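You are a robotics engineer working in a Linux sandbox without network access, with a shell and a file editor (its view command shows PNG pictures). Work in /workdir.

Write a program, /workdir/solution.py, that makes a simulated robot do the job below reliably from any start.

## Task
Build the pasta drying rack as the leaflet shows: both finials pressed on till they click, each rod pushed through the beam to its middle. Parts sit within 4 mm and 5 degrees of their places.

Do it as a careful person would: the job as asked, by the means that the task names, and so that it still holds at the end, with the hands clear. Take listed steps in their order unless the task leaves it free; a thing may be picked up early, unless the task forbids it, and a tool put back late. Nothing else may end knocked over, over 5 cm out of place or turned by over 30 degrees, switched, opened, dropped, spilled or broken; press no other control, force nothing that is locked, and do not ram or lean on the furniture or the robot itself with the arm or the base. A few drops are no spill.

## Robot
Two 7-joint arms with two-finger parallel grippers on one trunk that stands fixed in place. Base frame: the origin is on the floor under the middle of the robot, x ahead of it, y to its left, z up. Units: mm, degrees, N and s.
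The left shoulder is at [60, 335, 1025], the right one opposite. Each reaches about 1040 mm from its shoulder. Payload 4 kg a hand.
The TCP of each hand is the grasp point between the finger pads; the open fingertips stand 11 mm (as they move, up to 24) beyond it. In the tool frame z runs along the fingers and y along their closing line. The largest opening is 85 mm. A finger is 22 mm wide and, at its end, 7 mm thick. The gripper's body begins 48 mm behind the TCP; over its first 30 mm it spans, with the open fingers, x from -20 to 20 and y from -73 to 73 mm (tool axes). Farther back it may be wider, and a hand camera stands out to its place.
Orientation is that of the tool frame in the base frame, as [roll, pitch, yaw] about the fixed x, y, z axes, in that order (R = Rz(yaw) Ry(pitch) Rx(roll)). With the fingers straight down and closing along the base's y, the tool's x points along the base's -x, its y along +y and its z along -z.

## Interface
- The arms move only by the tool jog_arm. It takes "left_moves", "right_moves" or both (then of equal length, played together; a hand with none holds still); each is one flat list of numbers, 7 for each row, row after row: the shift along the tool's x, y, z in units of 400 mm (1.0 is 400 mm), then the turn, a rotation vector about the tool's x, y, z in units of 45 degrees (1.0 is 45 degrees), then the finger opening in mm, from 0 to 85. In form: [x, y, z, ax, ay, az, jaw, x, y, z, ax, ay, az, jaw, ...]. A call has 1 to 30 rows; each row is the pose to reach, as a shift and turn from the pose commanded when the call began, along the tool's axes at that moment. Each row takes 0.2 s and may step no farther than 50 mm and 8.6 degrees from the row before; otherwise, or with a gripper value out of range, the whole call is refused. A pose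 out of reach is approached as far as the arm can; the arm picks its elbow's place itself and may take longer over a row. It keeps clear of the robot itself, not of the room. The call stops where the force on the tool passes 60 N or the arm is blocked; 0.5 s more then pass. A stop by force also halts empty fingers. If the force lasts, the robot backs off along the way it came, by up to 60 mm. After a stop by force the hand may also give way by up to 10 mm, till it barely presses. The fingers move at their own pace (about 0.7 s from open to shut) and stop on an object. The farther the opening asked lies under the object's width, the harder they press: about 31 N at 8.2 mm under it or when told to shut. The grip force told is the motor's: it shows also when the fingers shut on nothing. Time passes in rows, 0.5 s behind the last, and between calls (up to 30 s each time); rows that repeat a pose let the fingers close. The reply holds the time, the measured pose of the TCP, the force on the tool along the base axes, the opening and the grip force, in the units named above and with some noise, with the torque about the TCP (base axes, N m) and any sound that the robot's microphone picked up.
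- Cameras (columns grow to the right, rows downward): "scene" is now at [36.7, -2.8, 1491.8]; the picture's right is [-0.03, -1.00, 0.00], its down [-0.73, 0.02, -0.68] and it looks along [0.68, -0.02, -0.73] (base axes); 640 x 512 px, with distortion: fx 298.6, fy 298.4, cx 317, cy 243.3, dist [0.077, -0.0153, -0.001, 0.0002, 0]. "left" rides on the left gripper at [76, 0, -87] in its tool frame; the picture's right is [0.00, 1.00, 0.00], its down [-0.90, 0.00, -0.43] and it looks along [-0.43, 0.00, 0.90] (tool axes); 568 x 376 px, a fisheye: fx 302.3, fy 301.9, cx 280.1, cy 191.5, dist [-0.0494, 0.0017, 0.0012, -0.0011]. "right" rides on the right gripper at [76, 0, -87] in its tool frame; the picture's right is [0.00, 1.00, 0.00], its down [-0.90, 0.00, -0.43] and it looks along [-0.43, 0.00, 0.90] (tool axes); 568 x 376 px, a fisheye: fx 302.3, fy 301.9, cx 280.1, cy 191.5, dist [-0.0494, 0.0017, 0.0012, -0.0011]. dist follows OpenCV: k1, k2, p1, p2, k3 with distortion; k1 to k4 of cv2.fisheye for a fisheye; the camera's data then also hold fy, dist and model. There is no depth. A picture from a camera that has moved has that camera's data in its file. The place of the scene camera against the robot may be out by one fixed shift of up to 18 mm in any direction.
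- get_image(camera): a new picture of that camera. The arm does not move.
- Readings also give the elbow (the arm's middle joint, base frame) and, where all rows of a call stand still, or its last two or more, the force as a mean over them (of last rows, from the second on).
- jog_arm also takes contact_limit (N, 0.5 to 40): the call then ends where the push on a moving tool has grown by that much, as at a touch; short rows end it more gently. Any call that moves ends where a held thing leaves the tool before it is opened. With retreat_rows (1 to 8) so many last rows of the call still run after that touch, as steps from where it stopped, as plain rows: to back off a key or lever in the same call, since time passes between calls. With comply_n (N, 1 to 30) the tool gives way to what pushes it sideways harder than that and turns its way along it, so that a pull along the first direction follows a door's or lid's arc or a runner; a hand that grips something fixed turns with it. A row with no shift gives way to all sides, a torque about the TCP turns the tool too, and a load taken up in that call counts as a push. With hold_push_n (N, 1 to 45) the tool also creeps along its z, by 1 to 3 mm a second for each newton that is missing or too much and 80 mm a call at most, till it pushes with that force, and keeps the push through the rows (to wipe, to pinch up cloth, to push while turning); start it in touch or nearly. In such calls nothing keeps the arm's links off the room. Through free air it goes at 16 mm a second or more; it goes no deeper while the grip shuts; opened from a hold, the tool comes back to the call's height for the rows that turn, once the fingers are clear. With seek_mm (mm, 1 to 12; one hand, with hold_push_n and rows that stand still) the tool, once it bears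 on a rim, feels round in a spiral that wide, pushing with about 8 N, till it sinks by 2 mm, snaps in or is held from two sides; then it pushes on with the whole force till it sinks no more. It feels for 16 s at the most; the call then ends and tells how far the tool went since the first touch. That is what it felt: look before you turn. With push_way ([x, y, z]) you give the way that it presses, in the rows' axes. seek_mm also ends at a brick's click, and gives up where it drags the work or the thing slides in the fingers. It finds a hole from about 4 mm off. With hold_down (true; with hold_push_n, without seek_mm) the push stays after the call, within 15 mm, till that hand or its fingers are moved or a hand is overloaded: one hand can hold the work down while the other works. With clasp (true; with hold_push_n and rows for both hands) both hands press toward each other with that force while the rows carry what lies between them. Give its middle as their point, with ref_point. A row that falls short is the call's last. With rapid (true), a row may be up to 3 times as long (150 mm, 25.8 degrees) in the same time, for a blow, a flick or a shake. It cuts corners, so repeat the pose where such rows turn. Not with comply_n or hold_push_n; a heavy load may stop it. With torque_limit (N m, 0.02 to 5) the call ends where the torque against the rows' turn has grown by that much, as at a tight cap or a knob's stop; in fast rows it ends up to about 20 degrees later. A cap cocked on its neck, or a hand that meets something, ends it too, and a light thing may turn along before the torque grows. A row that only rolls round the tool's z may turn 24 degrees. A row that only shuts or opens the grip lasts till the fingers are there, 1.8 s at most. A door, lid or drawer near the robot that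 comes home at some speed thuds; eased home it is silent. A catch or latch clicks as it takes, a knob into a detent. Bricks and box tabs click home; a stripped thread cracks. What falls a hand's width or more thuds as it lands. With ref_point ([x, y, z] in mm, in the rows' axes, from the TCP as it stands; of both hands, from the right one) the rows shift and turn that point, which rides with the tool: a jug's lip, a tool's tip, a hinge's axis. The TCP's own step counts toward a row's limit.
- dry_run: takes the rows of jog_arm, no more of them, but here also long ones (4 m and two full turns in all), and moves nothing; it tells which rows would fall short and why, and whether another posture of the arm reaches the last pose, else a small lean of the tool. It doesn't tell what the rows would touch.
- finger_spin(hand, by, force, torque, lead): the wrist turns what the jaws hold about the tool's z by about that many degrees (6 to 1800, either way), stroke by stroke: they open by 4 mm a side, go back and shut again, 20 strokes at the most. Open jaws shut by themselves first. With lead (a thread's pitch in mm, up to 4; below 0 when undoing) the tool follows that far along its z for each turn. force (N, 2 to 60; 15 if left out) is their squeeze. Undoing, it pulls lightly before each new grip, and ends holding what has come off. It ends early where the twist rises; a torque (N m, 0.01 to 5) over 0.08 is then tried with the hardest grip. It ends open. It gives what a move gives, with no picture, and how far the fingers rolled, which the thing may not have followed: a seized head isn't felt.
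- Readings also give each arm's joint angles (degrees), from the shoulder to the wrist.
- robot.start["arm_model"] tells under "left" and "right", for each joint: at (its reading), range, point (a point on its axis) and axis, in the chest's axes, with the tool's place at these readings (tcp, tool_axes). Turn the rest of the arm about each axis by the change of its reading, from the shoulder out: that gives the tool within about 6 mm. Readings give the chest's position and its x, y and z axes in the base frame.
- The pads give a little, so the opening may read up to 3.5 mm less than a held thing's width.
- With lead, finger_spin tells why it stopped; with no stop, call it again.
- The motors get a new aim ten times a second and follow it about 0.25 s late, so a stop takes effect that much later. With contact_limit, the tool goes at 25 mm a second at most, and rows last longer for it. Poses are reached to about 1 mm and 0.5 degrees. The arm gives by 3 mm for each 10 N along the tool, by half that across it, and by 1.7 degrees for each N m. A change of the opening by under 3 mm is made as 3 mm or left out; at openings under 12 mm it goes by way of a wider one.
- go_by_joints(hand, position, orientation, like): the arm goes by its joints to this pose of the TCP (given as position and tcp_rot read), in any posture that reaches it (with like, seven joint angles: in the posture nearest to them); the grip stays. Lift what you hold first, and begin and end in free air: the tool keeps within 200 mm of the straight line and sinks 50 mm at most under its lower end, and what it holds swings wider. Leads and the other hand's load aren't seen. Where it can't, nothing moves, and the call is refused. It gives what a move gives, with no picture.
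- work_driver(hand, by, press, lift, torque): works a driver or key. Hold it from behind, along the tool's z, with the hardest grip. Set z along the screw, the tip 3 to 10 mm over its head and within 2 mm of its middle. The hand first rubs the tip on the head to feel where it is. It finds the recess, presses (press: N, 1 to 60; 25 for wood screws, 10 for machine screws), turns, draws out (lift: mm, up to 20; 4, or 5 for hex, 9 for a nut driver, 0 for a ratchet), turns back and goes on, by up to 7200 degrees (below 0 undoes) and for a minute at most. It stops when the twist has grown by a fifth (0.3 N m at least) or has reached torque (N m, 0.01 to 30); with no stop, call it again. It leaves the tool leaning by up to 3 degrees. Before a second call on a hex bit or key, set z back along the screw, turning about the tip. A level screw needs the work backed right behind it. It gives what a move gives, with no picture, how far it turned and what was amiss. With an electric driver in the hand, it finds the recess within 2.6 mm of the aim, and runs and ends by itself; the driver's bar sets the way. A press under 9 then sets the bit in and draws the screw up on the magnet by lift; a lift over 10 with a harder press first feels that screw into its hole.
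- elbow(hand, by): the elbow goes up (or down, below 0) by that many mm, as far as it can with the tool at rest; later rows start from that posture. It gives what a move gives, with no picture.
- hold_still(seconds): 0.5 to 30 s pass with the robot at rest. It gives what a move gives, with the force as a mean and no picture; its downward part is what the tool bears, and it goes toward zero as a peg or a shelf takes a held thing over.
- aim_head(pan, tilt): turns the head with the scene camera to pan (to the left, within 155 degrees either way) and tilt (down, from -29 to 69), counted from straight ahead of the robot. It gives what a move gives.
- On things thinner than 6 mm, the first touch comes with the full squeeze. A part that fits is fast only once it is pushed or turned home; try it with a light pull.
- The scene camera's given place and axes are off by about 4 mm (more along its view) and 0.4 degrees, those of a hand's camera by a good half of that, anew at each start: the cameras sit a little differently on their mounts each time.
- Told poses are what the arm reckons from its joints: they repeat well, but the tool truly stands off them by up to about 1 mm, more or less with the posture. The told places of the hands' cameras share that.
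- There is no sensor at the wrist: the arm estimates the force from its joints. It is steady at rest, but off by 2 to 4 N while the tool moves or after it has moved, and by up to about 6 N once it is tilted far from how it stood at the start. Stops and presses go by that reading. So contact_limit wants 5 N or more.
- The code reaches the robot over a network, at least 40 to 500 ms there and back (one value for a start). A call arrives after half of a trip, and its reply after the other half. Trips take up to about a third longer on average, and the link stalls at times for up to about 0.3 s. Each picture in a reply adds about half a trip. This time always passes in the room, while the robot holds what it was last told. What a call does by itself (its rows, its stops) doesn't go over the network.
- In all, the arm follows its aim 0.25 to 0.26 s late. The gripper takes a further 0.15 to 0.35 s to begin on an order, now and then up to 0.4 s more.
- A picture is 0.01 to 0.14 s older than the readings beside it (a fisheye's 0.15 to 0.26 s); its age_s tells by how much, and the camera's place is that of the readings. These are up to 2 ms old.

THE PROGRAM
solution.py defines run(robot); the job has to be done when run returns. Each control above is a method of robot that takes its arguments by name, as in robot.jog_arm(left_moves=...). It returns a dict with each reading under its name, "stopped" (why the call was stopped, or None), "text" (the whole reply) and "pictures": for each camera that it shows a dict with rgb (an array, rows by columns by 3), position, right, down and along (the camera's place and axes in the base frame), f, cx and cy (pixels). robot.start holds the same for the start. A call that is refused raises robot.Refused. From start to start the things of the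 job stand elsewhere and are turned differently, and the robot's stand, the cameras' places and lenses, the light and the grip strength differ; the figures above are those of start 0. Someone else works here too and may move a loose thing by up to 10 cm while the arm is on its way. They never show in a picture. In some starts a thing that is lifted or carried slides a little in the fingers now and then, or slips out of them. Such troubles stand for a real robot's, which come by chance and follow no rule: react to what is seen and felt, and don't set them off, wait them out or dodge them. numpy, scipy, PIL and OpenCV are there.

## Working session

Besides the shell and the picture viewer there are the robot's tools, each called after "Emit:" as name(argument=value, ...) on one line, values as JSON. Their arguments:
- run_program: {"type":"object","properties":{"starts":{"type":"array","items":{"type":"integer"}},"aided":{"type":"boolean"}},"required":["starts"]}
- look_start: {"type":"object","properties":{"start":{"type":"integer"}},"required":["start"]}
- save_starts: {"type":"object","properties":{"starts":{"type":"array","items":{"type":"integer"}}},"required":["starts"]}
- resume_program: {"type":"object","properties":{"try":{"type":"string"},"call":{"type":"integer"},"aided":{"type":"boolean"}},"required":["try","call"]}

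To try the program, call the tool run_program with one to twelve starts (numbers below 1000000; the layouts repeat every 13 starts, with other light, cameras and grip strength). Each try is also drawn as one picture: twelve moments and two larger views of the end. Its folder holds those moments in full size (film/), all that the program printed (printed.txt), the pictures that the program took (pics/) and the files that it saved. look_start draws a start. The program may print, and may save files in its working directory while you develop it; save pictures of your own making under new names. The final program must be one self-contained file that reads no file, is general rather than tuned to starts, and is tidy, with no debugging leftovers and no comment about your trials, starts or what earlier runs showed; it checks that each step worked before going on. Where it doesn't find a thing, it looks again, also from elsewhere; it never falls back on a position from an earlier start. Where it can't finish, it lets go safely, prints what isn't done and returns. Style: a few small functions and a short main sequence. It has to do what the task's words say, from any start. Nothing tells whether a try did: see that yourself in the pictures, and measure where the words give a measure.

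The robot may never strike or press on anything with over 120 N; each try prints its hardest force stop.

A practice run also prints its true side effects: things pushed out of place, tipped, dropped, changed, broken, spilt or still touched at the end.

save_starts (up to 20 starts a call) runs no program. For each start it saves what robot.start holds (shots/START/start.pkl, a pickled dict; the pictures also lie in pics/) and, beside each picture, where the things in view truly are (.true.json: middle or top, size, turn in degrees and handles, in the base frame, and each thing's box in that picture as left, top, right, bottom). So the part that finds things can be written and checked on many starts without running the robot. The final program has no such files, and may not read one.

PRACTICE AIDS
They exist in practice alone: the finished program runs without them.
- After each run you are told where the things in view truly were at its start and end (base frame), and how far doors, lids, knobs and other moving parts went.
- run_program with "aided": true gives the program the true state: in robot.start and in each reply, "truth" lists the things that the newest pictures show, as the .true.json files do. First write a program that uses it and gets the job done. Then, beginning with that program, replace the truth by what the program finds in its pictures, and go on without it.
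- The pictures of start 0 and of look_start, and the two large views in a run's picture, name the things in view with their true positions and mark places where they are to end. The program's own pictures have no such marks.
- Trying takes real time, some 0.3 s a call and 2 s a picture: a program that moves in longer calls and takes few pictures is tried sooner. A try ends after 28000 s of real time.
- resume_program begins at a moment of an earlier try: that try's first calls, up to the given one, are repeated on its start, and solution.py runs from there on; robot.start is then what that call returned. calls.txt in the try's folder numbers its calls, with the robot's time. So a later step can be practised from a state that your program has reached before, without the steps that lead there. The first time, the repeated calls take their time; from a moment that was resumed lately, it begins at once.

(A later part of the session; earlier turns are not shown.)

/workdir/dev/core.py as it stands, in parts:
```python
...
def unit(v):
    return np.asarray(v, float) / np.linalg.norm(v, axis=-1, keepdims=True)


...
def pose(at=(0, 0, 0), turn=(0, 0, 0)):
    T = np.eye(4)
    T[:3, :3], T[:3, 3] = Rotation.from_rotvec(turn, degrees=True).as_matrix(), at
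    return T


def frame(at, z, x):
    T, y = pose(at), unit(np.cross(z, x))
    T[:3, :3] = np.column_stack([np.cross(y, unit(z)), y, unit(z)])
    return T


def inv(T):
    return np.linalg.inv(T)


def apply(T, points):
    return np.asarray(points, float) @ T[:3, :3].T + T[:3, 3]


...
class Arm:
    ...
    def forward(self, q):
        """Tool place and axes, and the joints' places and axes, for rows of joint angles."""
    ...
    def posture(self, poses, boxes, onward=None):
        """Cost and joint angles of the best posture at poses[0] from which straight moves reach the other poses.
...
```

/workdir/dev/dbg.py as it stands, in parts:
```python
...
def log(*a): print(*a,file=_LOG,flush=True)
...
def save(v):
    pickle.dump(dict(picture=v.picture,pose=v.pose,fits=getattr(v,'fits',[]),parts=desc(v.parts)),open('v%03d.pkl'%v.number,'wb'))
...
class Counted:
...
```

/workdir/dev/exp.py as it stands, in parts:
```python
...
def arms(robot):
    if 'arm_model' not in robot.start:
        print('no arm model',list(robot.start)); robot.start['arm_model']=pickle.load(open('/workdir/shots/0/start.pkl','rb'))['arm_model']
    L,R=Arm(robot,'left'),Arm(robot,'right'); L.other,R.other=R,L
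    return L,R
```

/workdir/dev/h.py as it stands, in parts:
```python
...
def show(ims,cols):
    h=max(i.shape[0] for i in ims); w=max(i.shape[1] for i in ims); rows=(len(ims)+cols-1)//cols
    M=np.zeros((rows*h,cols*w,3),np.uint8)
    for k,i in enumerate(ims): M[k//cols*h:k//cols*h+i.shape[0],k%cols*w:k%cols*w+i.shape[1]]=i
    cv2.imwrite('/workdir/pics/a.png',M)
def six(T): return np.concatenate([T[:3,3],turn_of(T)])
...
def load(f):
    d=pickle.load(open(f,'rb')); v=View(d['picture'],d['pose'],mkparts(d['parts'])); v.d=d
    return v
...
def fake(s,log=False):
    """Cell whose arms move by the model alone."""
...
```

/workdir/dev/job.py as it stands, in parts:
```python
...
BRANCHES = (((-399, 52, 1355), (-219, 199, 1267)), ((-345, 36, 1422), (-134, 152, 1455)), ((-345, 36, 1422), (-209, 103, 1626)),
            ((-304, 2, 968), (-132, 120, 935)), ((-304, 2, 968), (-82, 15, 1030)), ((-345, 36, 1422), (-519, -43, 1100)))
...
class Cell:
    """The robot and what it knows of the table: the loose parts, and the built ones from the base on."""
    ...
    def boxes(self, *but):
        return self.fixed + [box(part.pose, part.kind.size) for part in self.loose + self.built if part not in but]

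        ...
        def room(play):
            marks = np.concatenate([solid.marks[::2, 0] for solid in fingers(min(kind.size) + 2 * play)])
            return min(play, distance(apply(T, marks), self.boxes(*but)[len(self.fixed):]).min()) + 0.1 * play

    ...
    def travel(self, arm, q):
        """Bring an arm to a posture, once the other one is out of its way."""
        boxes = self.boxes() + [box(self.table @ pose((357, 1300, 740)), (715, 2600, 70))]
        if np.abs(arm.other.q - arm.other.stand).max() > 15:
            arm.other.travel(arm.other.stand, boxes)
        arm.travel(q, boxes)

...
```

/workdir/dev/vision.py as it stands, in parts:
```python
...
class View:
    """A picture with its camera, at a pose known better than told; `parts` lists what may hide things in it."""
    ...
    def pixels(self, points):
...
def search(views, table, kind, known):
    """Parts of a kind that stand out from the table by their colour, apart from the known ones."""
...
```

```bash
cd /workdir; ls shots | tr '\n' ' '; echo; grep -n -B3 -A3 'leant' runs/027_start46/log.txt | cut -c1-220; grep -n ' r \(gbj\|move\)' runs/031_start73/log.txt | cut -c1-250 | sed 's/F\[[^]]*\]//; s/w85[^ ]*//; s/hardest press of base, trunk or arm so far/HP/; s/the right upper arm leant on something, up to/LEANT/' | head -60; cat dev/lay.py
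```

```text
0 1 10 11 12 2 3 38 39 4 40 41 42 43 44 45 46 47 48 49 5 50 52 56 59 6 60 61 62 63 64 65 66 67 68 69 7 70 71 72 73 8 9 
1297-  1410.8 r move [606.6, -453.5, 807.9] F[0.2, -1.6, 0.9] w27.5/0.1 q[-26, 48, -27, 127, 147, 47, -151] e[0.3, 0.1, 0.1, -0.2, -0.1, 0.1]  
1298-  1413.1 r move [606.0, -453.5, 770.1] F[0.8, -1.0, 2.9] w27.5/0.1 q[-28, 55, -30, 126, 150, 54, -150] e[0.1, 0.4, -0.5, 0.2, -0.1, -0.2] cl  
1299-  1414.4 r move [606.0, -453.5, 770.0] F[0.8, -1.3, 3.0] w11.6/27.8 q[-28, 55, -30, 126, 150, 54, -150]   
1300:  1416.4 r move [606.6, -453.1, 860.1] F[0.4, -2.1, 0.9] w11.6/27.7 q[-29, 39, -30, 126, 139, 40, -143] e[0.4, -0.2, -0.2, 0.1, -0.1, -0.0]  {'the right upper arm leant on something, up to 21 N': ''}
1301-  1419.2 r gbj [599.3, -230.4, 986.8] F[2.0, -1.9, -0.2] w11.6/27.9 q[-15, 19, -35, 121, 109, 16, -109] dq 0  
1302-  1420.2 r move [598.6, -231.5, 986.3] F[1.1, -1.3, 0.5] w11.6/28.3 q[-16, 19, -35, 122, 109, 16, -109] e[-0.7, 0.3, -0.2, -0.1, 0.0, -0.1]  
1303-      T bas [831, -151, 753] -82 0 | bea [832, -151, 932] -82 0 | rod [671, -222, 973] -83 90 | fin [811, -3, 961] -79 0 | fin [851, -300, 961] -66 0 X 116:-2.9 82:-2.6 49:-2.2 17:-3.7 -16:-2.2
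3:     6.2 r gbj [363.9, -227.7, 1054.6]   q[-50, 20, -88, 101, 20, 78, 142] dq 0  
15:    25.8 r gbj [459.9, -195.7, 1103.8]   q[-36, 15, -66, 89, 12, 72, 143] dq 0  {'LEANT 12 N': '', 'stops so far': 1}
16:    28.1 r gbj [547.9, -238.9, 1072.2]   q[-15, 21, -35, 81, 10, 70, 146] dq 0  {'stops so far': 1}
17:    30.4 r gbj [626.3, -284.9, 1050.9]   q[6, 27, -4, 73, 10, 68, 148] dq 1  {'stops so far': 1}
151:    42.8 r gbj [492.1, -298.7, 1034.9]   q[-17, 19, -32, 90, 15, 72, 142] dq 0  {'stops so far': 1}
152:    44.8 r gbj [419.1, -287.8, 1024.5]   q[-36, 17, -57, 99, 17, 74, 141] dq 0  {'stops so far': 1}
163:    63.6 r gbj [370.3, -262.3, 1028.4]   q[-52, 20, -84, 105, 21, 75, 138] dq 0  {'LEANT 33 N': '', 'HP': '41 N', 'stops so far': 2}
164:    66.0 r gbj [474.0, -258.5, 1044.1]   q[-26, 19, -49, 91, 16, 73, 141] dq 0  {'LEANT 24 N': '', 'HP': '41 N', 'stops so far': 2}
165:    68.7 r gbj [625.9, -284.1, 1051.5]   q[2, 27, -10, 73, 13, 68, 146] dq 1  {'HP': '41 N', 'stops so far': 2}
299:    80.2 r gbj [524.1, -271.8, 1061.0]   q[-29, 17, -50, 92, 21, 63, 150] dq 0  {'HP': '41 N', 'stops so far': 2}
306:    86.6 r gbj [327.9, -263.4, 1032.1]   q[-67, 21, -103, 111, 23, 75, 137] dq 2  {'LEANT 51 N': '', 'HP': '55 N', 'stops so far': 4}
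314:   106.7 r gbj [629.7, -314.1, 1299.9]   q[-91, 7, -106, 96, 53, 28, 115] dq 1  {'LEANT 55 N': '', 'HP': '59 N', 'stops so far': 4}
315:   110.2 r gbj [690.8, -212.5, 1493.1]   q[-114, -10, -105, 81, 82, -22, 92] dq 5  {'HP': '59 N', 'stops so far': 4}
316:   113.3 r gbj [696.0, -187.4, 1300.8]   q[-143, -23, -116, 67, 113, -68, 72] dq 0  {'HP': '59 N', 'stops so far': 4}
317:   116.0 r gbj [617.0, -334.9, 1051.2]   q[-144, -43, -98, 76, 128, -83, 38] dq 1  {'HP': '59 N', 'stops so far': 4}
451:   128.9 r gbj [746.2, -215.3, 1424.8]   q[-140, -20, -116, 76, 83, -42, 65] dq 1  {'HP': '59 N', 'stops so far': 4}
452:   132.7 r gbj [659.4, -331.2, 1354.2]   q[-98, 0, -102, 94, 51, 15, 102] dq 6  {'HP': '59 N', 'stops so far': 4}
463:   159.6 r gbj [411.6, -294.6, 1101.3]   q[-94, 0, -99, 97, 3, 73, 31] dq 10  {'HP': '66 N', 'stops so far': 5}
464:   165.8 r gbj [527.6, -366.8, 1113.5]   q[-134, -21, -110, 83, -18, 73, -74] dq 6  {'HP': '66 N', 'stops so far': 5}
465:   170.4 r gbj [617.8, -334.9, 1050.9]   q[-146, -37, -111, 76, -42, 76, -147] dq 4  {'HP': '66 N', 'stops so far': 5}
599:   183.2 r gbj [565.8, -325.4, 1127.0]   q[-138, -23, -112, 78, -29, 76, -99] dq 1  {'HP': '66 N', 'stops so far': 5}
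600:   184.8 r gbj [558.9, -344.3, 1157.5]   q[-136, -21, -107, 77, -29, 76, -88] dq 2  {'HP': '66 N', 'stops so far': 5}
601:   191.4 r gbj [418.0, -279.0, 1120.4]   q[-100, 0, -103, 94, -4, 75, 26] dq 2  {'HP': '66 N', 'stops so far': 5}
612:   217.1 r gbj [525.9, -296.5, 1115.8]   q[-35, 17, -52, 82, 14, 74, 142] dq 1  {'HP': '71 N', 'stops so far': 6}
613:   219.7 r gbj [618.9, -286.2, 1054.0]   q[0, 26, -13, 73, 13, 69, 146] dq 0  {'HP': '71 N', 'stops so far': 6}
614:   220.8 r gbj [626.3, -284.3, 1051.9]   q[3, 27, -9, 73, 13, 68, 146] dq 1  {'HP': '71 N', 'stops so far': 6}
748:   233.2 r gbj [459.3, -334.1, 1082.7]   q[-33, 17, -54, 87, 24, 83, 142] dq 0  {'HP': '71 N', 'stops so far': 6}
752:   237.2 r gbj [328.5, -266.3, 1029.5]   q[-69, 19, -101, 111, 19, 74, 142] dq 1  {'LEANT 17 N': '', 'HP': '71 N', 'stops so far': 7}
754:   239.3 r gbj [327.7, -266.1, 1030.7]   q[-67, 21, -102, 111, 22, 75, 138] dq 1  {'LEANT 20 N': '', 'HP': '71 N', 'stops so far': 7}
import json,glob,pickle,numpy as np
def things(s):
    out={}
    for f in sorted(glob.glob(f'/workdir/shots/{s}/pics/*.true.json')):
        for t in json.load(open(f))['things']:
            out[(t['name'],tuple(t['centre']))]=t
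    return list(out.values())
if __name__=='__main__':
  for s in range(13):
    st=pickle.load(open(f'/workdir/shots/{s}/start.pkl','rb'))
    print('START',s,'L',st['left_position'],'R',st['right_position'],st['head pan, tilt'])
    T=things(s)
    for n in ('base','beam','upright','finial','rod'):
        print('   ',n,[(int(t['centre'][0]),int(t['centre'][1]),int(t['yaw'])) for t in T if n in t['name']])
```

```bash
cd /workdir/dev; cat > t50.py <<'E'
from h import *
import matplotlib
E
python -c "import matplotlib" 2>&1 | tail -1
cat > t50.py <<'E'
from h import *
tabs={}
for s in range(13):
    c=fake(s); tabs[s]=c
    print(s,six(c.table)[[0,1,5]], 'shoulder in table',apply(inv(c.table),c.arms[1].points[1]), 'elbow0',apply(inv(c.table),c.arms[1].forward(c.arms[1].q[None])[2][0,3]))
for s in (73,46):
    c=fake(s); print(s,s%13,six(c.table)[[0,1,5]])
    for q in ([-50,20,-88,101,20,78,142],[-52,20,-84,105,21,75,138],[-67,21,-103,111,23,75,137],[-69,19,-101,111,19,74,142],[-36,17,-57,99,17,74,141],[-91,7,-106,96,53,28,115],[-94,0,-99,97,3,73,31]) if s==73 else ([-28,55,-30,126,150,54,-150],[-29,39,-30,126,139,40,-143]):
        a=c.arms[1]; q=np.array([q],float); P=a.forward(q)[2][0]
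        r=a.room(q,c.fixed,c.arms[0].q)[0]
        print(q[0],'elbow',P[3],apply(inv(c.table),P[3]),'wrist',apply(inv(c.table),P[5]),'room',r[4:10].round())
E
python t50.py
```

```text
ModuleNotFoundError: No module named 'matplotlib'
0 [ 473.24 -597.6     0.25] shoulder in table [-415.69  265.42 1025.  ] elbow0 [-388.57  241.91 1444.19]
1 [ 480. -645.    0.] shoulder in table [-422.   309.8 1024.7] elbow0 [-303.15  259.43 1425.19]
2 [ 465. -595.    0.] shoulder in table [-404.6  259.6 1024.9] elbow0 [-210.56  269.42 1398.13]
3 [ 485. -595.    0.] shoulder in table [-426.7  259.8 1024.6] elbow0 [-297.81  216.14 1422.78]
4 [ 461.94 -646.     -0.5 ] shoulder in table [-405.14  307.38 1024.7 ] elbow0 [-276.24  291.04 1424.91]
5 [ 468.46 -624.27   -1.  ] shoulder in table [-417.57  283.73 1024.8 ] elbow0 [-394.97  256.23 1444.1 ]
6 [ 490.22 -601.5     0.25] shoulder in table [-430.36  268.08 1024.7 ] elbow0 [-277.35  230.06 1414.78]
7 [ 479.05 -693.51   -0.25] shoulder in table [-423.91  357.47 1024.8 ] elbow0 [-249.82  220.57 1382.58]
8 [ 530. -605.    0.] shoulder in table [-472.2  270.2 1024.8] elbow0 [-298.56  190.61 1399.77]
9 [ 480. -610.    0.] shoulder in table [-420.1  274.6 1024.8] elbow0 [-277.99  271.9  1420.8 ]
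10 [ 483.54 -706.4     0.25] shoulder in table [-419.52  373.24 1024.9 ] elbow0 [-211.27  478.69 1375.06]
11 [ 468.86 -617.38   -0.25] shoulder in table [-409.89  280.29 1024.8 ] elbow0 [-227.94  283.66 1404.17]
12 [687.5  -2.5  45. ] shoulder in table [-674.65  206.69 1024.9 ] elbow0 [-479.91  232.66 1397.04]
73 8 [ 535. -600.    0.]
[-50.  20. -88. 101.  20.  78. 142.] elbow [ 139.91 -443.09 1422.34] [-395.09  156.91 1422.34] wrist [-169.3   368.02 1364.48] room [  7.  33.  36. 192. 224.  41.]
[-52.  20. -84. 105.  21.  75. 138.] elbow [ 136.28 -445.55 1422.33] [-398.72  154.45 1422.33] wrist [-162.75  344.08 1337.19] room [  7.  32.  35. 151. 220.  40.]
[ -67.   21. -103.  111.   23.   75.  137.] elbow [ 104.6  -468.63 1419.81] [-430.4   131.37 1419.81] wrist [-210.71  341.95 1340.53] room [  8.  32.  38. 157. 220.  33.]
[ -69.   19. -101.  111.   19.   74.  142.] elbow [  94.95 -457.03 1424.65] [-440.05  142.97 1424.65] wrist [-206.55  335.16 1338.41] room [ 21.  46.  53. 157. 220.  48.]
[-36.  17. -57.  99.  17.  74. 141.] elbow [ 150.59 -406.03 1428.72] [-384.41  193.97 1428.72] wrist [-114.29  324.04 1333.79] room [ 27.  60.  64. 127. 189.  71.]
[ -91.    7. -106.   96.   53.   28.  115.] elbow [  45.79 -374.97 1443.14] [-489.21  225.03 1443.14] wrist [-188.81  315.54 1421.67] room [ 98.  89. 129. 240. 245. 138.]
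[-94.   0. -99.  97.   3.  73.  31.] elbow [  47.8  -322.85 1445.53] [-487.2   277.15 1445.53] wrist [-176.9   310.91 1407.23] room [ 64.  88. 153. 175. 207. 169.]
46 7 [ 468.59 -699.91   -0.25]
[ -28.   55.  -30.  126.  150.   54. -150.] elbow [ 359.79 -496.33 1268.6 ] [-109.68  203.1  1268.6 ] wrist [-71.85 332.95 984.79] room [ 10.  95. 231. 138. 179. 233.]
[ -29.   39.  -30.  126.  139.   40. -143.] elbow [ 286.42 -462.51 1353.65] [-183.2   236.6  1353.65] wrist [ -73.61  327.67 1073.41] room [-28.  44. 160. 165. 215. 170.]
```

```bash
cd /workdir/dev; cat > t51.py <<'E'
from h import *
cells={s:fake(s) for s in range(13)}
rows=[]
for f in sorted(glob.glob('/workdir/runs/*/log.txt')):
    run,s=re.search(r'runs/(\d+)_start(\d+)',f).groups(); s=int(s)
    c=cells[s%13]; a=c.arms[1]; Q=[];fl=[]
    for l in open(f):
        m=re.search(r' r (gbj|move) .* q(\[[^]]*\])',l)
        if m: Q.append(eval(m.group(2))); fl.append('leant' in l)
    if not Q: continue
    Q=np.array(Q,float); 
    r=a.room(Q,c.fixed,c.arms[0].q)[:,4:10]; P=a.forward(Q)[2]
    for q,ri,p,k in zip(Q,r,P,fl): rows.append((int(run),s,k,*ri,*apply(inv(c.table),p[3]),*apply(inv(c.table),p[5]),*q))
R=np.array(rows); np.save('/tmp/R.npy',R); print(len(R))
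for b in range(6):
    print('branch',b,'count<0,<10,<20,<30,<45',[(R[:,3+b]<t).sum() for t in (0,10,20,30,45)])
    seen=set(); n=0
    for r in R[np.argsort(R[:,3+b])]:
        if (r[0],r[1]) in seen: continue
        seen.add((r[0],r[1])); print('   ',r[:15].astype(int).tolist()); n+=1
        if n>9 or r[3+b]>45: break
E
python t51.py
```

```text
10351
branch 0 count<0,<10,<20,<30,<45 [np.int64(43), np.int64(118), np.int64(325), np.int64(848), np.int64(1961)]
    [31, 64, 0, -46, 84, 106, 78, 113, 105, -531, 209, 1420, -238, 226, 1307]
    [31, 70, 0, -37, -32, 16, 103, -24, 24, -307, 152, 1409, -92, -59, 1323]
    [27, 46, 1, -35, 42, 149, 154, 206, 158, -193, 230, 1353, -84, 321, 1073]
    [29, 58, 0, -30, -13, 82, 129, 28, 95, -243, 198, 1394, -19, -10, 1324]
    [31, 71, 0, -20, 12, 141, 194, 155, 158, -205, 246, 1380, 79, 118, 1346]
    [26, 32, 0, -17, -2, 134, 78, 4, 152, -209, 248, 1382, -41, -11, 1328]
    [25, 25, 0, -16, 76, 117, 113, 160, 119, -517, 220, 1415, -214, 253, 1338]
    [31, 62, 0, -15, 41, 94, 256, 271, 100, -261, 212, 1377, -28, 422, 1359]
    [27, 43, 0, -12, -5, 117, 92, 6, 137, -220, 233, 1394, -35, -5, 1306]
    [25, 16, 0, -12, 39, 86, 142, 150, 87, -200, 45, 1305, -17, 297, 1350]
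branch 1 count<0,<10,<20,<30,<45 [np.int64(18), np.int64(18), np.int64(29), np.int64(119), np.int64(441)]
    [20, 0, 0, 36, -58, 17, 118, 18, 44, -363, 224, 1440, -130, 14, 1418]
    [25, 21, 0, 4, -45, 0, 60, 15, 5, -442, 248, 1443, -212, 42, 1389]
    [31, 70, 0, -37, -32, 16, 103, -24, 24, -307, 152, 1409, -92, -59, 1323]
    [29, 58, 0, -30, -13, 82, 129, 28, 95, -243, 198, 1394, -19, -10, 1324]
    [29, 56, 0, 32, -9, 124, 36, 22, 145, -283, 308, 1427, -79, 85, 1342]
    [27, 43, 0, -12, -5, 117, 92, 6, 137, -220, 233, 1394, -35, -5, 1306]
    [26, 32, 0, -17, -2, 134, 78, 4, 152, -209, 248, 1382, -41, -11, 1328]
    [25, 14, 0, 0, -1, 129, 62, -3, 146, -228, 253, 1394, -37, 18, 1311]
    [31, 71, 0, -20, 12, 141, 194, 155, 158, -205, 246, 1380, 79, 118, 1346]
    [29, 54, 0, 4, 14, 179, 173, 90, 199, -192, 301, 1386, 10, 63, 1350]
branch 2 count<0,<10,<20,<30,<45 [np.int64(0), np.int64(1), np.int64(4), np.int64(7), np.int64(15)]
    [25, 21, 0, 4, -45, 0, 60, 15, 5, -442, 248, 1443, -212, 42, 1389]
    [31, 70, 0, -37, -32, 16, 103, -24, 24, -307, 152, 1409, -92, -59, 1323]
    [20, 0, 0, 36, -58, 17, 118, 18, 44, -363, 224, 1440, -130, 14, 1418]
    [23, 7, 0, -9, 33, 28, 164, 221, 31, -377, 154, 1388, -126, 339, 1355]
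    [24, 7, 0, -9, 33, 28, 164, 221, 31, -377, 154, 1388, -126, 339, 1355]
    [31, 62, 0, -13, 37, 33, 187, 245, 34, -362, 161, 1381, -118, 359, 1360]
    [31, 73, 1, 8, 34, 37, 154, 224, 42, -393, 159, 1422, -157, 349, 1337]
    [26, 36, 0, -6, 41, 38, 186, 246, 40, -364, 167, 1385, -117, 361, 1360]
    [31, 72, 0, 7, 47, 44, 167, 223, 48, -398, 163, 1395, -136, 333, 1363]
    [29, 50, 0, 10, 42, 47, 181, 212, 56, -370, 182, 1431, -135, 370, 1341]
branch 3 count<0,<10,<20,<30,<45 [np.int64(0), np.int64(2), np.int64(8), np.int64(18), np.int64(129)]
    [27, 49, 0, 92, 174, 324, 9, 98, 312, -78, 333, 1263, -116, 198, 982]
    [31, 62, 0, 54, 126, 278, 11, 101, 278, -100, 290, 1282, -116, 201, 980]
    [26, 34, 0, 87, 213, 313, 13, 109, 239, -126, 379, 1244, -126, 209, 979]
    [25, 19, 0, 97, 153, 290, 18, 53, 244, -250, 442, 1365, -30, 257, 1239]
    [25, 18, 0, 94, 118, 270, 19, 57, 255, -234, 429, 1378, -14, 227, 1280]
    [26, 31, 0, 9, 90, 247, 27, 6, 235, -99, 258, 1303, -61, 109, 1029]
    [27, 41, 0, 16, 101, 254, 27, 36, 228, -94, 280, 1309, -69, 143, 1027]
    [26, 35, 0, 11, 93, 244, 27, 37, 232, -115, 279, 1314, -78, 145, 1032]
    [31, 66, 0, 69, 137, 287, 28, 56, 278, -234, 447, 1378, -8, 252, 1278]
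    [25, 21, 0, 24, 10, 135, 31, 28, 152, -310, 298, 1413, -54, 135, 1330]
branch 4 count<0,<10,<20,<30,<45 [np.int64(4), np.int64(10), np.int64(29), np.int64(73), np.int64(233)]
    [31, 70, 0, -37, -32, 16, 103, -24, 24, -307, 152, 1409, -92, -59, 1323]
    [25, 14, 0, 0, -1, 129, 62, -3, 146, -228, 253, 1394, -37, 18, 1311]
    [26, 32, 0, 34, 140, 277, 84, -3, 232, -81, 282, 1261, -36, 43, 1062]
    [27, 43, 0, -12, -5, 117, 92, 6, 137, -220, 233, 1394, -35, -5, 1306]
    [26, 31, 0, 9, 90, 247, 27, 6, 235, -99, 258, 1303, -61, 109, 1029]
    [25, 18, 0, 27, 115, 267, 27, 7, 243, -88, 280, 1292, -60, 110, 1029]
    [26, 27, 0, 96, 235, 259, 36, 13, 197, -127, 31, 1131, -50, 279, 954]
    [31, 66, 0, 96, 235, 259, 36, 13, 197, -127, 31, 1131, -50, 279, 954]
    [29, 52, 0, 10, 109, 247, 137, 13, 219, -72, 194, 1262, -20, -44, 1065]
    [20, 0, 0, 35, -56, 19, 100, 14, 43, -369, 228, 1441, -136, 19, 1408]
branch 5 count<0,<10,<20,<30,<45 [np.int64(0), np.int64(1), np.int64(1), np.int64(5), np.int64(17)]
    [25, 21, 0, 4, -45, 0, 60, 15, 5, -442, 248, 1443, -212, 42, 1389]
    [31, 64, 0, 15, 95, 100, 154, 154, 22, -791, 147, 1424, -495, 82, 1339]
    [31, 70, 0, -37, -32, 16, 103, -24, 24, -307, 152, 1409, -92, -59, 1323]
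    [24, 7, 0, -9, 33, 28, 164, 221, 31, -377, 154, 1388, -126, 339, 1355]
    [23, 7, 0, -9, 33, 28, 164, 221, 31, -377, 154, 1388, -126, 339, 1355]
    [31, 62, 0, -13, 37, 33, 187, 245, 34, -362, 161, 1381, -118, 359, 1360]
    [31, 73, 1, 9, 31, 38, 159, 224, 35, -425, 136, 1419, -205, 347, 1340]
    [26, 36, 0, -6, 41, 38, 186, 246, 40, -364, 167, 1385, -117, 361, 1360]
    [20, 0, 0, 35, -56, 19, 100, 14, 43, -369, 228, 1441, -136, 19, 1408]
    [31, 72, 0, 7, 47, 44, 167, 223, 48, -398, 163, 1395, -136, 333, 1363]
```

```bash
cd /workdir; grep -l 'aim_head' dev/*.py; ls runs | sed 's/_start.*//' | uniq -c | tr '\n' ' '; echo; for d in runs/*; do n=$(grep -c aim_head $d/calls.txt 2>/dev/null); [ "$n" -gt 2 ] && echo $d $n $(ls $d | head -20 | tr '\n' ' '); done 2>/dev/null; grep -ln 'triang\|1355\|branch' dev/*.py
```

```text
dev/e3.py
dev/job.py
      1 002       1 003       1 004       1 005       1 006       1 007       1 008       1 009       1 010       1 011       1 012       1 013       1 014       1 015       1 016       1 017       2 018      12 019       1 020       1 021       1 022       4 023       4 024      12 025      12 026      12 027      12 029      12 031 
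runs/007_start0 12 calls.txt film film.png pics printed.txt s-135_0.pkl s-135_40.pkl s-45_0.pkl s-45_40.pkl s-70_-29.pkl s-90_0.pkl s-90_40.pkl s0_0.pkl s140_10.pkl s45_10.pkl s90_10.pkl s90_50.pkl solution.py
runs/010_start0 6 calls.txt film film.png l0.pkl l3.pkl l4.pkl pics printed.txt s0.pkl solution.py
dev/e4.py
dev/exp.py
dev/job.py
dev/t11.py
dev/t51.py
```

```bash
cd /workdir; cat dev/e3.py; echo ------; cat dev/e4.py; echo -----; cat dev/t11.py; echo; cat runs/010_start0/solution.py | tail -40; ls runs/010_start0/pics
```

```text
def lookpose(eye,tgt,up=Z):
    a=unit(np.asarray(tgt,float)-eye); d=-unit(up-a*(up@a))
    z=0.9028*a-0.43*d; x=-0.43*a-0.9028*d
    R=frame(z,x); return np.asarray(eye,float)-R@[76,0,-87],R
def gq(b,h,q):
    k=Kin(b.r.start,h); q=np.array(q,float); p,R,_,_=k.fk(q[None])
    r=b.call('go_by_joints',hand=h,position=p[0].tolist(),orientation=Rot.from_matrix(R[0]).as_euler('xyz',degrees=True).tolist(),like=q.tolist())
    b.cmd[h]=(p[0],R[0]); show(r,h,f'gbj {np.round(p[0],1)} {np.round(q)}')
def run(robot):
    b=Bot(robot)
    b.move('left',[450,400,1100])
    b.move('right',[500,-300,1000])
    gq(b,'right',[50,50,70,70,-40,60,-150])
    gq(b,'right',[50,80,80,60,-60,40,-150])
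    for pan,tilt in [(-50,20),(-90,20),(-130,20),(-50,60),(-90,60),(-130,60)]:
        b.call('aim_head',pan=pan,tilt=tilt); b.snap('scene','s0')
    for i,eye in enumerate([(450,100,1300),(600,0,1300),(500,-100,1400),(300,-50,1400),(300,-150,1250)]):
        p,R=lookpose(np.array(eye,float),(200,-500,1180),-Z)
        try:
            goq(b,'left',[(p,R)]); b.snap('left',f'l{i}')
        except robot.Refused as e: print(e)
------
def dirv(a): return np.array([np.cos(np.radians(a)),np.sin(np.radians(a)),0])
def up(T,d): return pose(np.asarray(d,float)*(Z if np.isscalar(d) else 1))@T
s=np.sqrt(.5)
TW=[((70,-555,1355),(250,-408,1267)),((124,-571,1422),(335,-455,1455)),((124,-571,1422),(260,-504,1626)),((165,-605,968),(337,-487,935)),((165,-605,968),(387,-592,1030)),((124,-571,1422),(-50,-650,1100))]
ROOM=[box(pose((800,400,640)),(640,2000,200)),box(pose((997,79,873)),(193,420,265)),box(pose((-30,0,1200)),(140,140,900)),box(pose((0,0,1530)),(260,260,200))]+[stick(a,b,50) for a,b in TW]
BASE=pose((794,-82,767),(0,0,3))
def world(n):
    b=list(ROOM)+[box(pose((680,0,755)),(400,1000,30))]
    if n>=1: b.append(box(BASE@pose((0,150,100)),(28,28,200)))
    if n>=2: b.append(box(BASE@pose((0,-150,100)),(28,28,200)))
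    if n>=3: b.append(box(BASE@pose((0,0,165)),(28,350,30)))
    return b
def upright(a,c,u,hole,f,n):
    G=frame(c+u*15+Z*13.5,-s*u-s*Z,-s*u+s*Z)
    a.travel([up(G,90),G],world(n))
    a.move(up(G,30),jaw=44); a.move(G,step=15); a.move(jaw=0)
    held=inv(a.pose)@frame(c-u*107.5,u,Z); held[1,3]=0
    a.load=np.array([(*apply(held,(0,0,z)),22) for z in range(10,215,30)])
    a.move(up(G,100))
    P=frame(hole,Z,-f)@inv(held)
    a.travel([up(P,50),up(P,-20),up(P,-90*f)],world(n))
    a.move(up(P,6)); a.move(up(P,-32),step=4,contact_limit=10)
    a.move(up(a.aim,1),jaw=60); a.load=np.zeros((0,4))
    a.move(up(P,-100*f+10*Z)); snap(a,a.side+'up',names=['upright','base'])
def arms(robot):
    L,R=Arm(robot,'left'),Arm(robot,'right'); L.other,R.other=R,L
    return L,R
def run(robot):
    L,R=arms(robot); f=dirv(3)
    R.move(frame((500,-300,1000),-Z,-X))
    upright(L,np.array([584,108,754.]),dirv(83),apply(BASE,(0,150,0)),f,0)
    L.travel([frame((600,330,1000),-Z,-Y)],world(1))
    upright(R,np.array([584,-137,754.]),dirv(-92),apply(BASE,(0,-150,0)),f,1)
    R.travel([frame((600,-380,1000),-Z,Y)],world(2))
    # beam
    B=frame((523,-15,755),Z,X)
    G=B@frame((0,10,12.5),(0,-1,-1),(0,-1,1))
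    L.travel([up(G,90),G],world(2)); L.move(up(G,30),jaw=44); L.move(G,step=15); L.move(jaw=0); snap(L,'bgrip')
    held=inv(L.pose)@B
    L.move(up(G,170)); L.move(up(L.aim,X*80)); snap(L,'blift',names=['beam'])
    B=L.pose@held
    G2=B@frame((-8,-45,0),(1,0.6,0),(-0.6,1,0))
    back=G2@pose((0,0,-90))
    R.move(jaw=60)
    L.load=np.zeros((0,4))
    c,q=R.posture([G2@pose((0,0,-130))],world(2)); print(c,q)
    R.travel([G2@pose((0,0,-130))],world(2)); snap(R,'hpre',names=['beam'])
    R.move(G2,step=20); snap(R,'hat'); R.move(jaw=0); snap(R,'hgrip',names=['beam'])
    held=inv(R.pose)@B
    L.move(jaw=50); L.move(L.aim@pose((0,0,-90))); snap(R,'hdone',names=['beam'])
    R.move(up(R.aim,80))
    L.travel([frame((600,330,1100),-Z,-Y)],world(2))
    P=BASE@pose((0,0,165))@inv(held)
    R.move(up(P,80)); R.move(up(P,48)); snap(R,'bover',names=['beam','upright'])
    R.move(up(P,-6),step=4,contact_limit=10); snap(R,'bdown',names=['beam','upright'])
    R.move(jaw=60); R.move(R.aim@pose((0,0,-100))); snap(R,'bdone',names=['beam','upright'])
    snap(R,'sc','scene')
-----
import sys,pickle
exec(open('/workdir/dev/core.py').read())
TW=[((-399,52,1355),(-219,199,1267)),((-345,36,1422),(-134,152,1455)),((-345,36,1422),(-209,103,1626)),((-304,2,968),(-132,120,935)),((-304,2,968),(-82,15,1030)),((-345,36,1422),(-519,-43,1100))]
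import subprocess,re
out=subprocess.run('cd /workdir; python dev/t4.py',shell=True,capture_output=True,text=True).stdout
for m in re.finditer(r'(\d+) yaw (\S+) front (\S+) depth (\S+) right (\S+)',out):
    s=int(m[1]); T=pose(turn=(0,0,float(m[2])))@pose((float(m[3]),float(m[5]),0))
    class R: start=pickle.load(open(f'/workdir/shots/{s}/start.pkl','rb'))
    L,Rr=Arm(R,'left'),Arm(R,'right'); L.other,Rr.other=Rr,L
    B=[stick(*apply(T,t),50) for t in TW]
    c,r=Rr.balls(Rr.q[None]); 
    print(m[0],[np.round(Rr.room(Rr.q[None],[b])[0]) for b in B],(distance(c,B)-r).argmin(), round(L.room(L.q[None],B)[0]))

    rng=np.random.default_rng(0); now=np.array(b.last[h+'_joint angles'])
    q=rng.uniform(k.lim[:,0],k.lim[:,1],(n,7)); q[:,1]=np.abs(q[:,1])*.6; q[0]=now
    q,e,P=k.ik(*poses[0],q,60); q0=q.copy(); worst=np.full(n,1e9); ok=np.ones(n,bool)
    for p,R in poses:
        q,e,P=k.ik(p,R,q,10); ok&=(e<1)&(P[:,3,2]>950)
        worst=np.minimum(worst,np.minimum(q-k.lim[:,0],k.lim[:,1]-q).min(1))
    side=1 if h=='left' else -1
    cost=np.abs(q0-now).sum(1)*.1-np.minimum(worst,30)*3-P[:,3,2]*.03-side*P[:,3,1]*.05+1e6*~ok
    if not ok.any(): raise b.r.Refused("no posture")
    i=np.argmin(cost); print('posture',np.round(q0[i]),'margin',worst[i],ok.sum(),cost[i])
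    return q0[i],k
def goq(b,h,poses):
    q,k=posture(b,h,poses); now=np.array(b.last[h+'_joint angles'])
    n=int(np.ceil(np.abs(q-now).max()/70))
    path=now+(q-now)*np.linspace(0,1,21)[:,None]; print('path z',np.round(k.fk(path)[0][:,2]))
    for i in range(1,n+1):
        qi=now+(q-now)*i/n; p,R,_,_=k.fk(qi[None])
        r=b.call('go_by_joints',hand=h,position=p[0].tolist(),orientation=Rot.from_matrix(R[0]).as_euler('xyz',degrees=True).tolist(),like=qi.tolist())
        b.cmd[h]=(p[0],R[0]); show(r,h,f'gbj {np.round(p[0],1)} {np.round(qi)}')
def lookpose(eye,tgt,up=Z):
    a=unit(np.asarray(tgt,float)-eye); d=-unit(up-a*(up@a))
    z=0.9028*a-0.43*d; x=-0.43*a-0.9028*d
    R=frame(z,x); return np.asarray(eye,float)-R@[76,0,-87],R
def gq(b,h,q):
    k=Kin(b.r.start,h); q=np.array(q,float); p,R,_,_=k.fk(q[None])
    r=b.call('go_by_joints',hand=h,position=p[0].tolist(),orientation=Rot.from_matrix(R[0]).as_euler('xyz',degrees=True).tolist(),like=q.tolist())
    b.cmd[h]=(p[0],R[0]); show(r,h,f'gbj {np.round(p[0],1)} {np.round(q)}')
def run(robot):
    b=Bot(robot)
    b.move('left',[450,400,1100])
    b.move('right',[500,-300,1000])
    gq(b,'right',[50,50,70,70,-40,60,-150])
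    gq(b,'right',[50,80,80,60,-60,40,-150])
    for pan,tilt in [(-50,20),(-90,20),(-130,20),(-50,60),(-90,60),(-130,60)]:
        b.call('aim_head',pan=pan,tilt=tilt); b.snap('scene','s0')
    for i,eye in enumerate([(450,100,1300),(600,0,1300),(500,-100,1400),(300,-50,1400),(300,-150,1250)]):
        p,R=lookpose(np.array(eye,float),(200,-500,1180),-Z)
        try:
            goq(b,'left',[(p,R)]); b.snap('left',f'l{i}')
        except robot.Refused as e: print(e)
000_left.json
000_left.png
000_right.json
000_right.png
000_scene.json
000_scene.png
008_scene.json
008_scene.png
010_scene.json
010_scene.png
012_scene.json
012_scene.png
014_scene.json
014_scene.png
016_scene.json
016_scene.png
018_scene.json
018_scene.png
026_left.json
026_left.png
029_left.json
029_left.png
031_left.json
031_left.png
```

```bash
cd /workdir/dev; mkdir -p old/v6; cp core.py parts.py vision.py job.py act.py dbg.py old/v6/; cat > e13.py <<'E'

def run(robot):
    robot=Counted(robot)
    c=Cell(robot); L,R=c.arms
    L.travel(L.home,c.boxes())
    R.travel(np.array([45,55,60,55,-40,70,-150.]),c.boxes())
    pics={}
    for pan,tilt in [(-60,15),(-90,10),(-120,10),(-90,45)]:
        robot.aim_head(pan=pan,tilt=tilt); robot.hold_still(seconds=0.5)
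        pics[pan,tilt]=robot.get_image(camera='scene')['pictures']['scene']
    R.stand=R.q
    for i,eye in enumerate([(420,120,1420),(330,-20,1300),(500,-60,1500)]):
        a=unit(np.array([100,-540,1380.])-eye)
        for up in (Z,-Z):
            d=-unit(up-a*(up@a)); z=0.9028*a-0.43*d; x=-0.43*a-0.9028*d
            T=frame(eye,z,x)@pose((-76,0,87)); cost,q=L.posture([T],c.boxes())
            if q is not None and cost<np.inf:
                try:
                    L.travel(q,c.boxes()); robot.hold_still(seconds=0.5); pics['l',i]=robot.get_image(camera='left')['pictures']['left']; break
                except Trouble as e: print(e)
    pickle.dump((pics,c.table),open('plant.pkl','wb')); print(list(pics))
E
sh mk.sh e13
```

```text
(no output)
```

Emit:
run_program(starts=[73])

```text
start 73: the program ran to its end; ended at 50 s after 26 calls; force stops 0; side effects: none; picture: runs/033_start73/film.png
truly, at the start (base frame, mm): pasta rack base middle [829.0, 10.0, 753.0], turned -79.0 degrees; rack upright middle [603.0, 144.0, 754.0], turned -79.0 degrees; rack upright middle [634.0, -144.0, 754.0], turned -83.0 degrees; rack beam middle [691.0, -24.0, 755.0], turned -90.0 degrees; drying rod middle [748.0, 427.0, 756.0], turned -78.0 degrees; drying rod middle [757.0, 386.0, 756.0], turned -78.0 degrees; drying rod middle [765.0, 345.0, 756.0], turned -78.0 degrees; drying rod middle [774.0, 303.0, 756.0], turned -78.0 degrees; drying rod middle [699.0, -342.0, 756.0], turned -80.0 degrees; drying rod middle [707.0, -384.0, 756.0], turned -80.0 degrees; drying rod middle [714.0, -425.0, 756.0], turned -80.0 degrees; drying rod middle [721.0, -466.0, 756.0], turned -80.0 degrees; rack finial middle [673.0, 213.0, 754.0], turned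 -54.0 degrees; rack finial middle [764.0, -256.0, 754.0], turned 22.0 degrees; rod rest middle [761.0, 365.0, 746.0], turned -78.0 degrees
truly, at the end (base frame, mm): pasta rack base middle [829.0, 10.0, 753.0], turned -79.0 degrees; rack upright middle [603.0, 144.0, 754.0], turned -79.0 degrees; rack upright middle [634.0, -144.0, 754.0], turned -83.0 degrees; rack beam middle [691.0, -24.0, 755.0], turned -90.0 degrees; drying rod middle [748.0, 427.0, 756.0], turned -78.0 degrees; drying rod middle [757.0, 386.0, 756.0], turned -78.0 degrees; drying rod middle [765.0, 345.0, 756.0], turned -78.0 degrees; drying rod middle [774.0, 303.0, 756.0], turned -78.0 degrees; drying rod middle [699.0, -342.0, 756.0], turned -80.0 degrees; drying rod middle [707.0, -384.0, 756.0], turned -80.0 degrees; drying rod middle [714.0, -425.0, 756.0], turned -80.0 degrees; drying rod middle [721.0, -466.0, 756.0], turned -80.0 degrees; rack finial middle [673.0, 213.0, 754.0], turned -54.0 degrees; rack finial middle [764.0, -256.0, 754.0], turned 22.0 degrees; rod rest middle [710.0, -404.0, 746.0], turned -80.0 degrees; pasta rack leaflet middle [1051.0, 101.0, 873.0], turned -95.0 degrees
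[(-60, 15), (-90, 10), (-120, 10), (-90, 45), ('l', 0), ('l', 2)]
```

```bash
cd /workdir/dev; cat > t52.py <<'E'
from h import *
pics,table=pickle.load(open('/workdir/runs/033_start73/plant.pkl','rb'))
c=fake(73); a=c.arms[1]
Q=np.array([[-50,20,-88,101,20,78,142],[-67,21,-103,111,23,75,137]],float); P=a.forward(Q)[2]
ims=[]
for k,p in pics.items():
    v=View(p); sc=1.25 if k[0]!='l' else 1.4
    im=cv2.resize(p['rgb'][...,::-1],None,fx=sc,fy=sc,interpolation=cv2.INTER_CUBIC)
    for i,e in enumerate(BRANCHES):
        for u in v.pixels(np.linspace(*apply(table,e),9))*sc: cv2.circle(im,u.astype(int).tolist(),2,(255,0,255),-1)
        cv2.putText(im,str(i),u.astype(int).tolist(),0,0.5,(255,0,255),1)
    for p_ in P:
        for u in v.pixels(np.linspace(p_[1],p_[3],9))*sc: cv2.circle(im,u.astype(int).tolist(),2,(0,160,0),-1)
    cv2.putText(im,str(k),(5,20),0,0.7,(0,0,255),2); ims.append(im)
show(ims,2)
E
python t52.py
```

```text
(no output)
```

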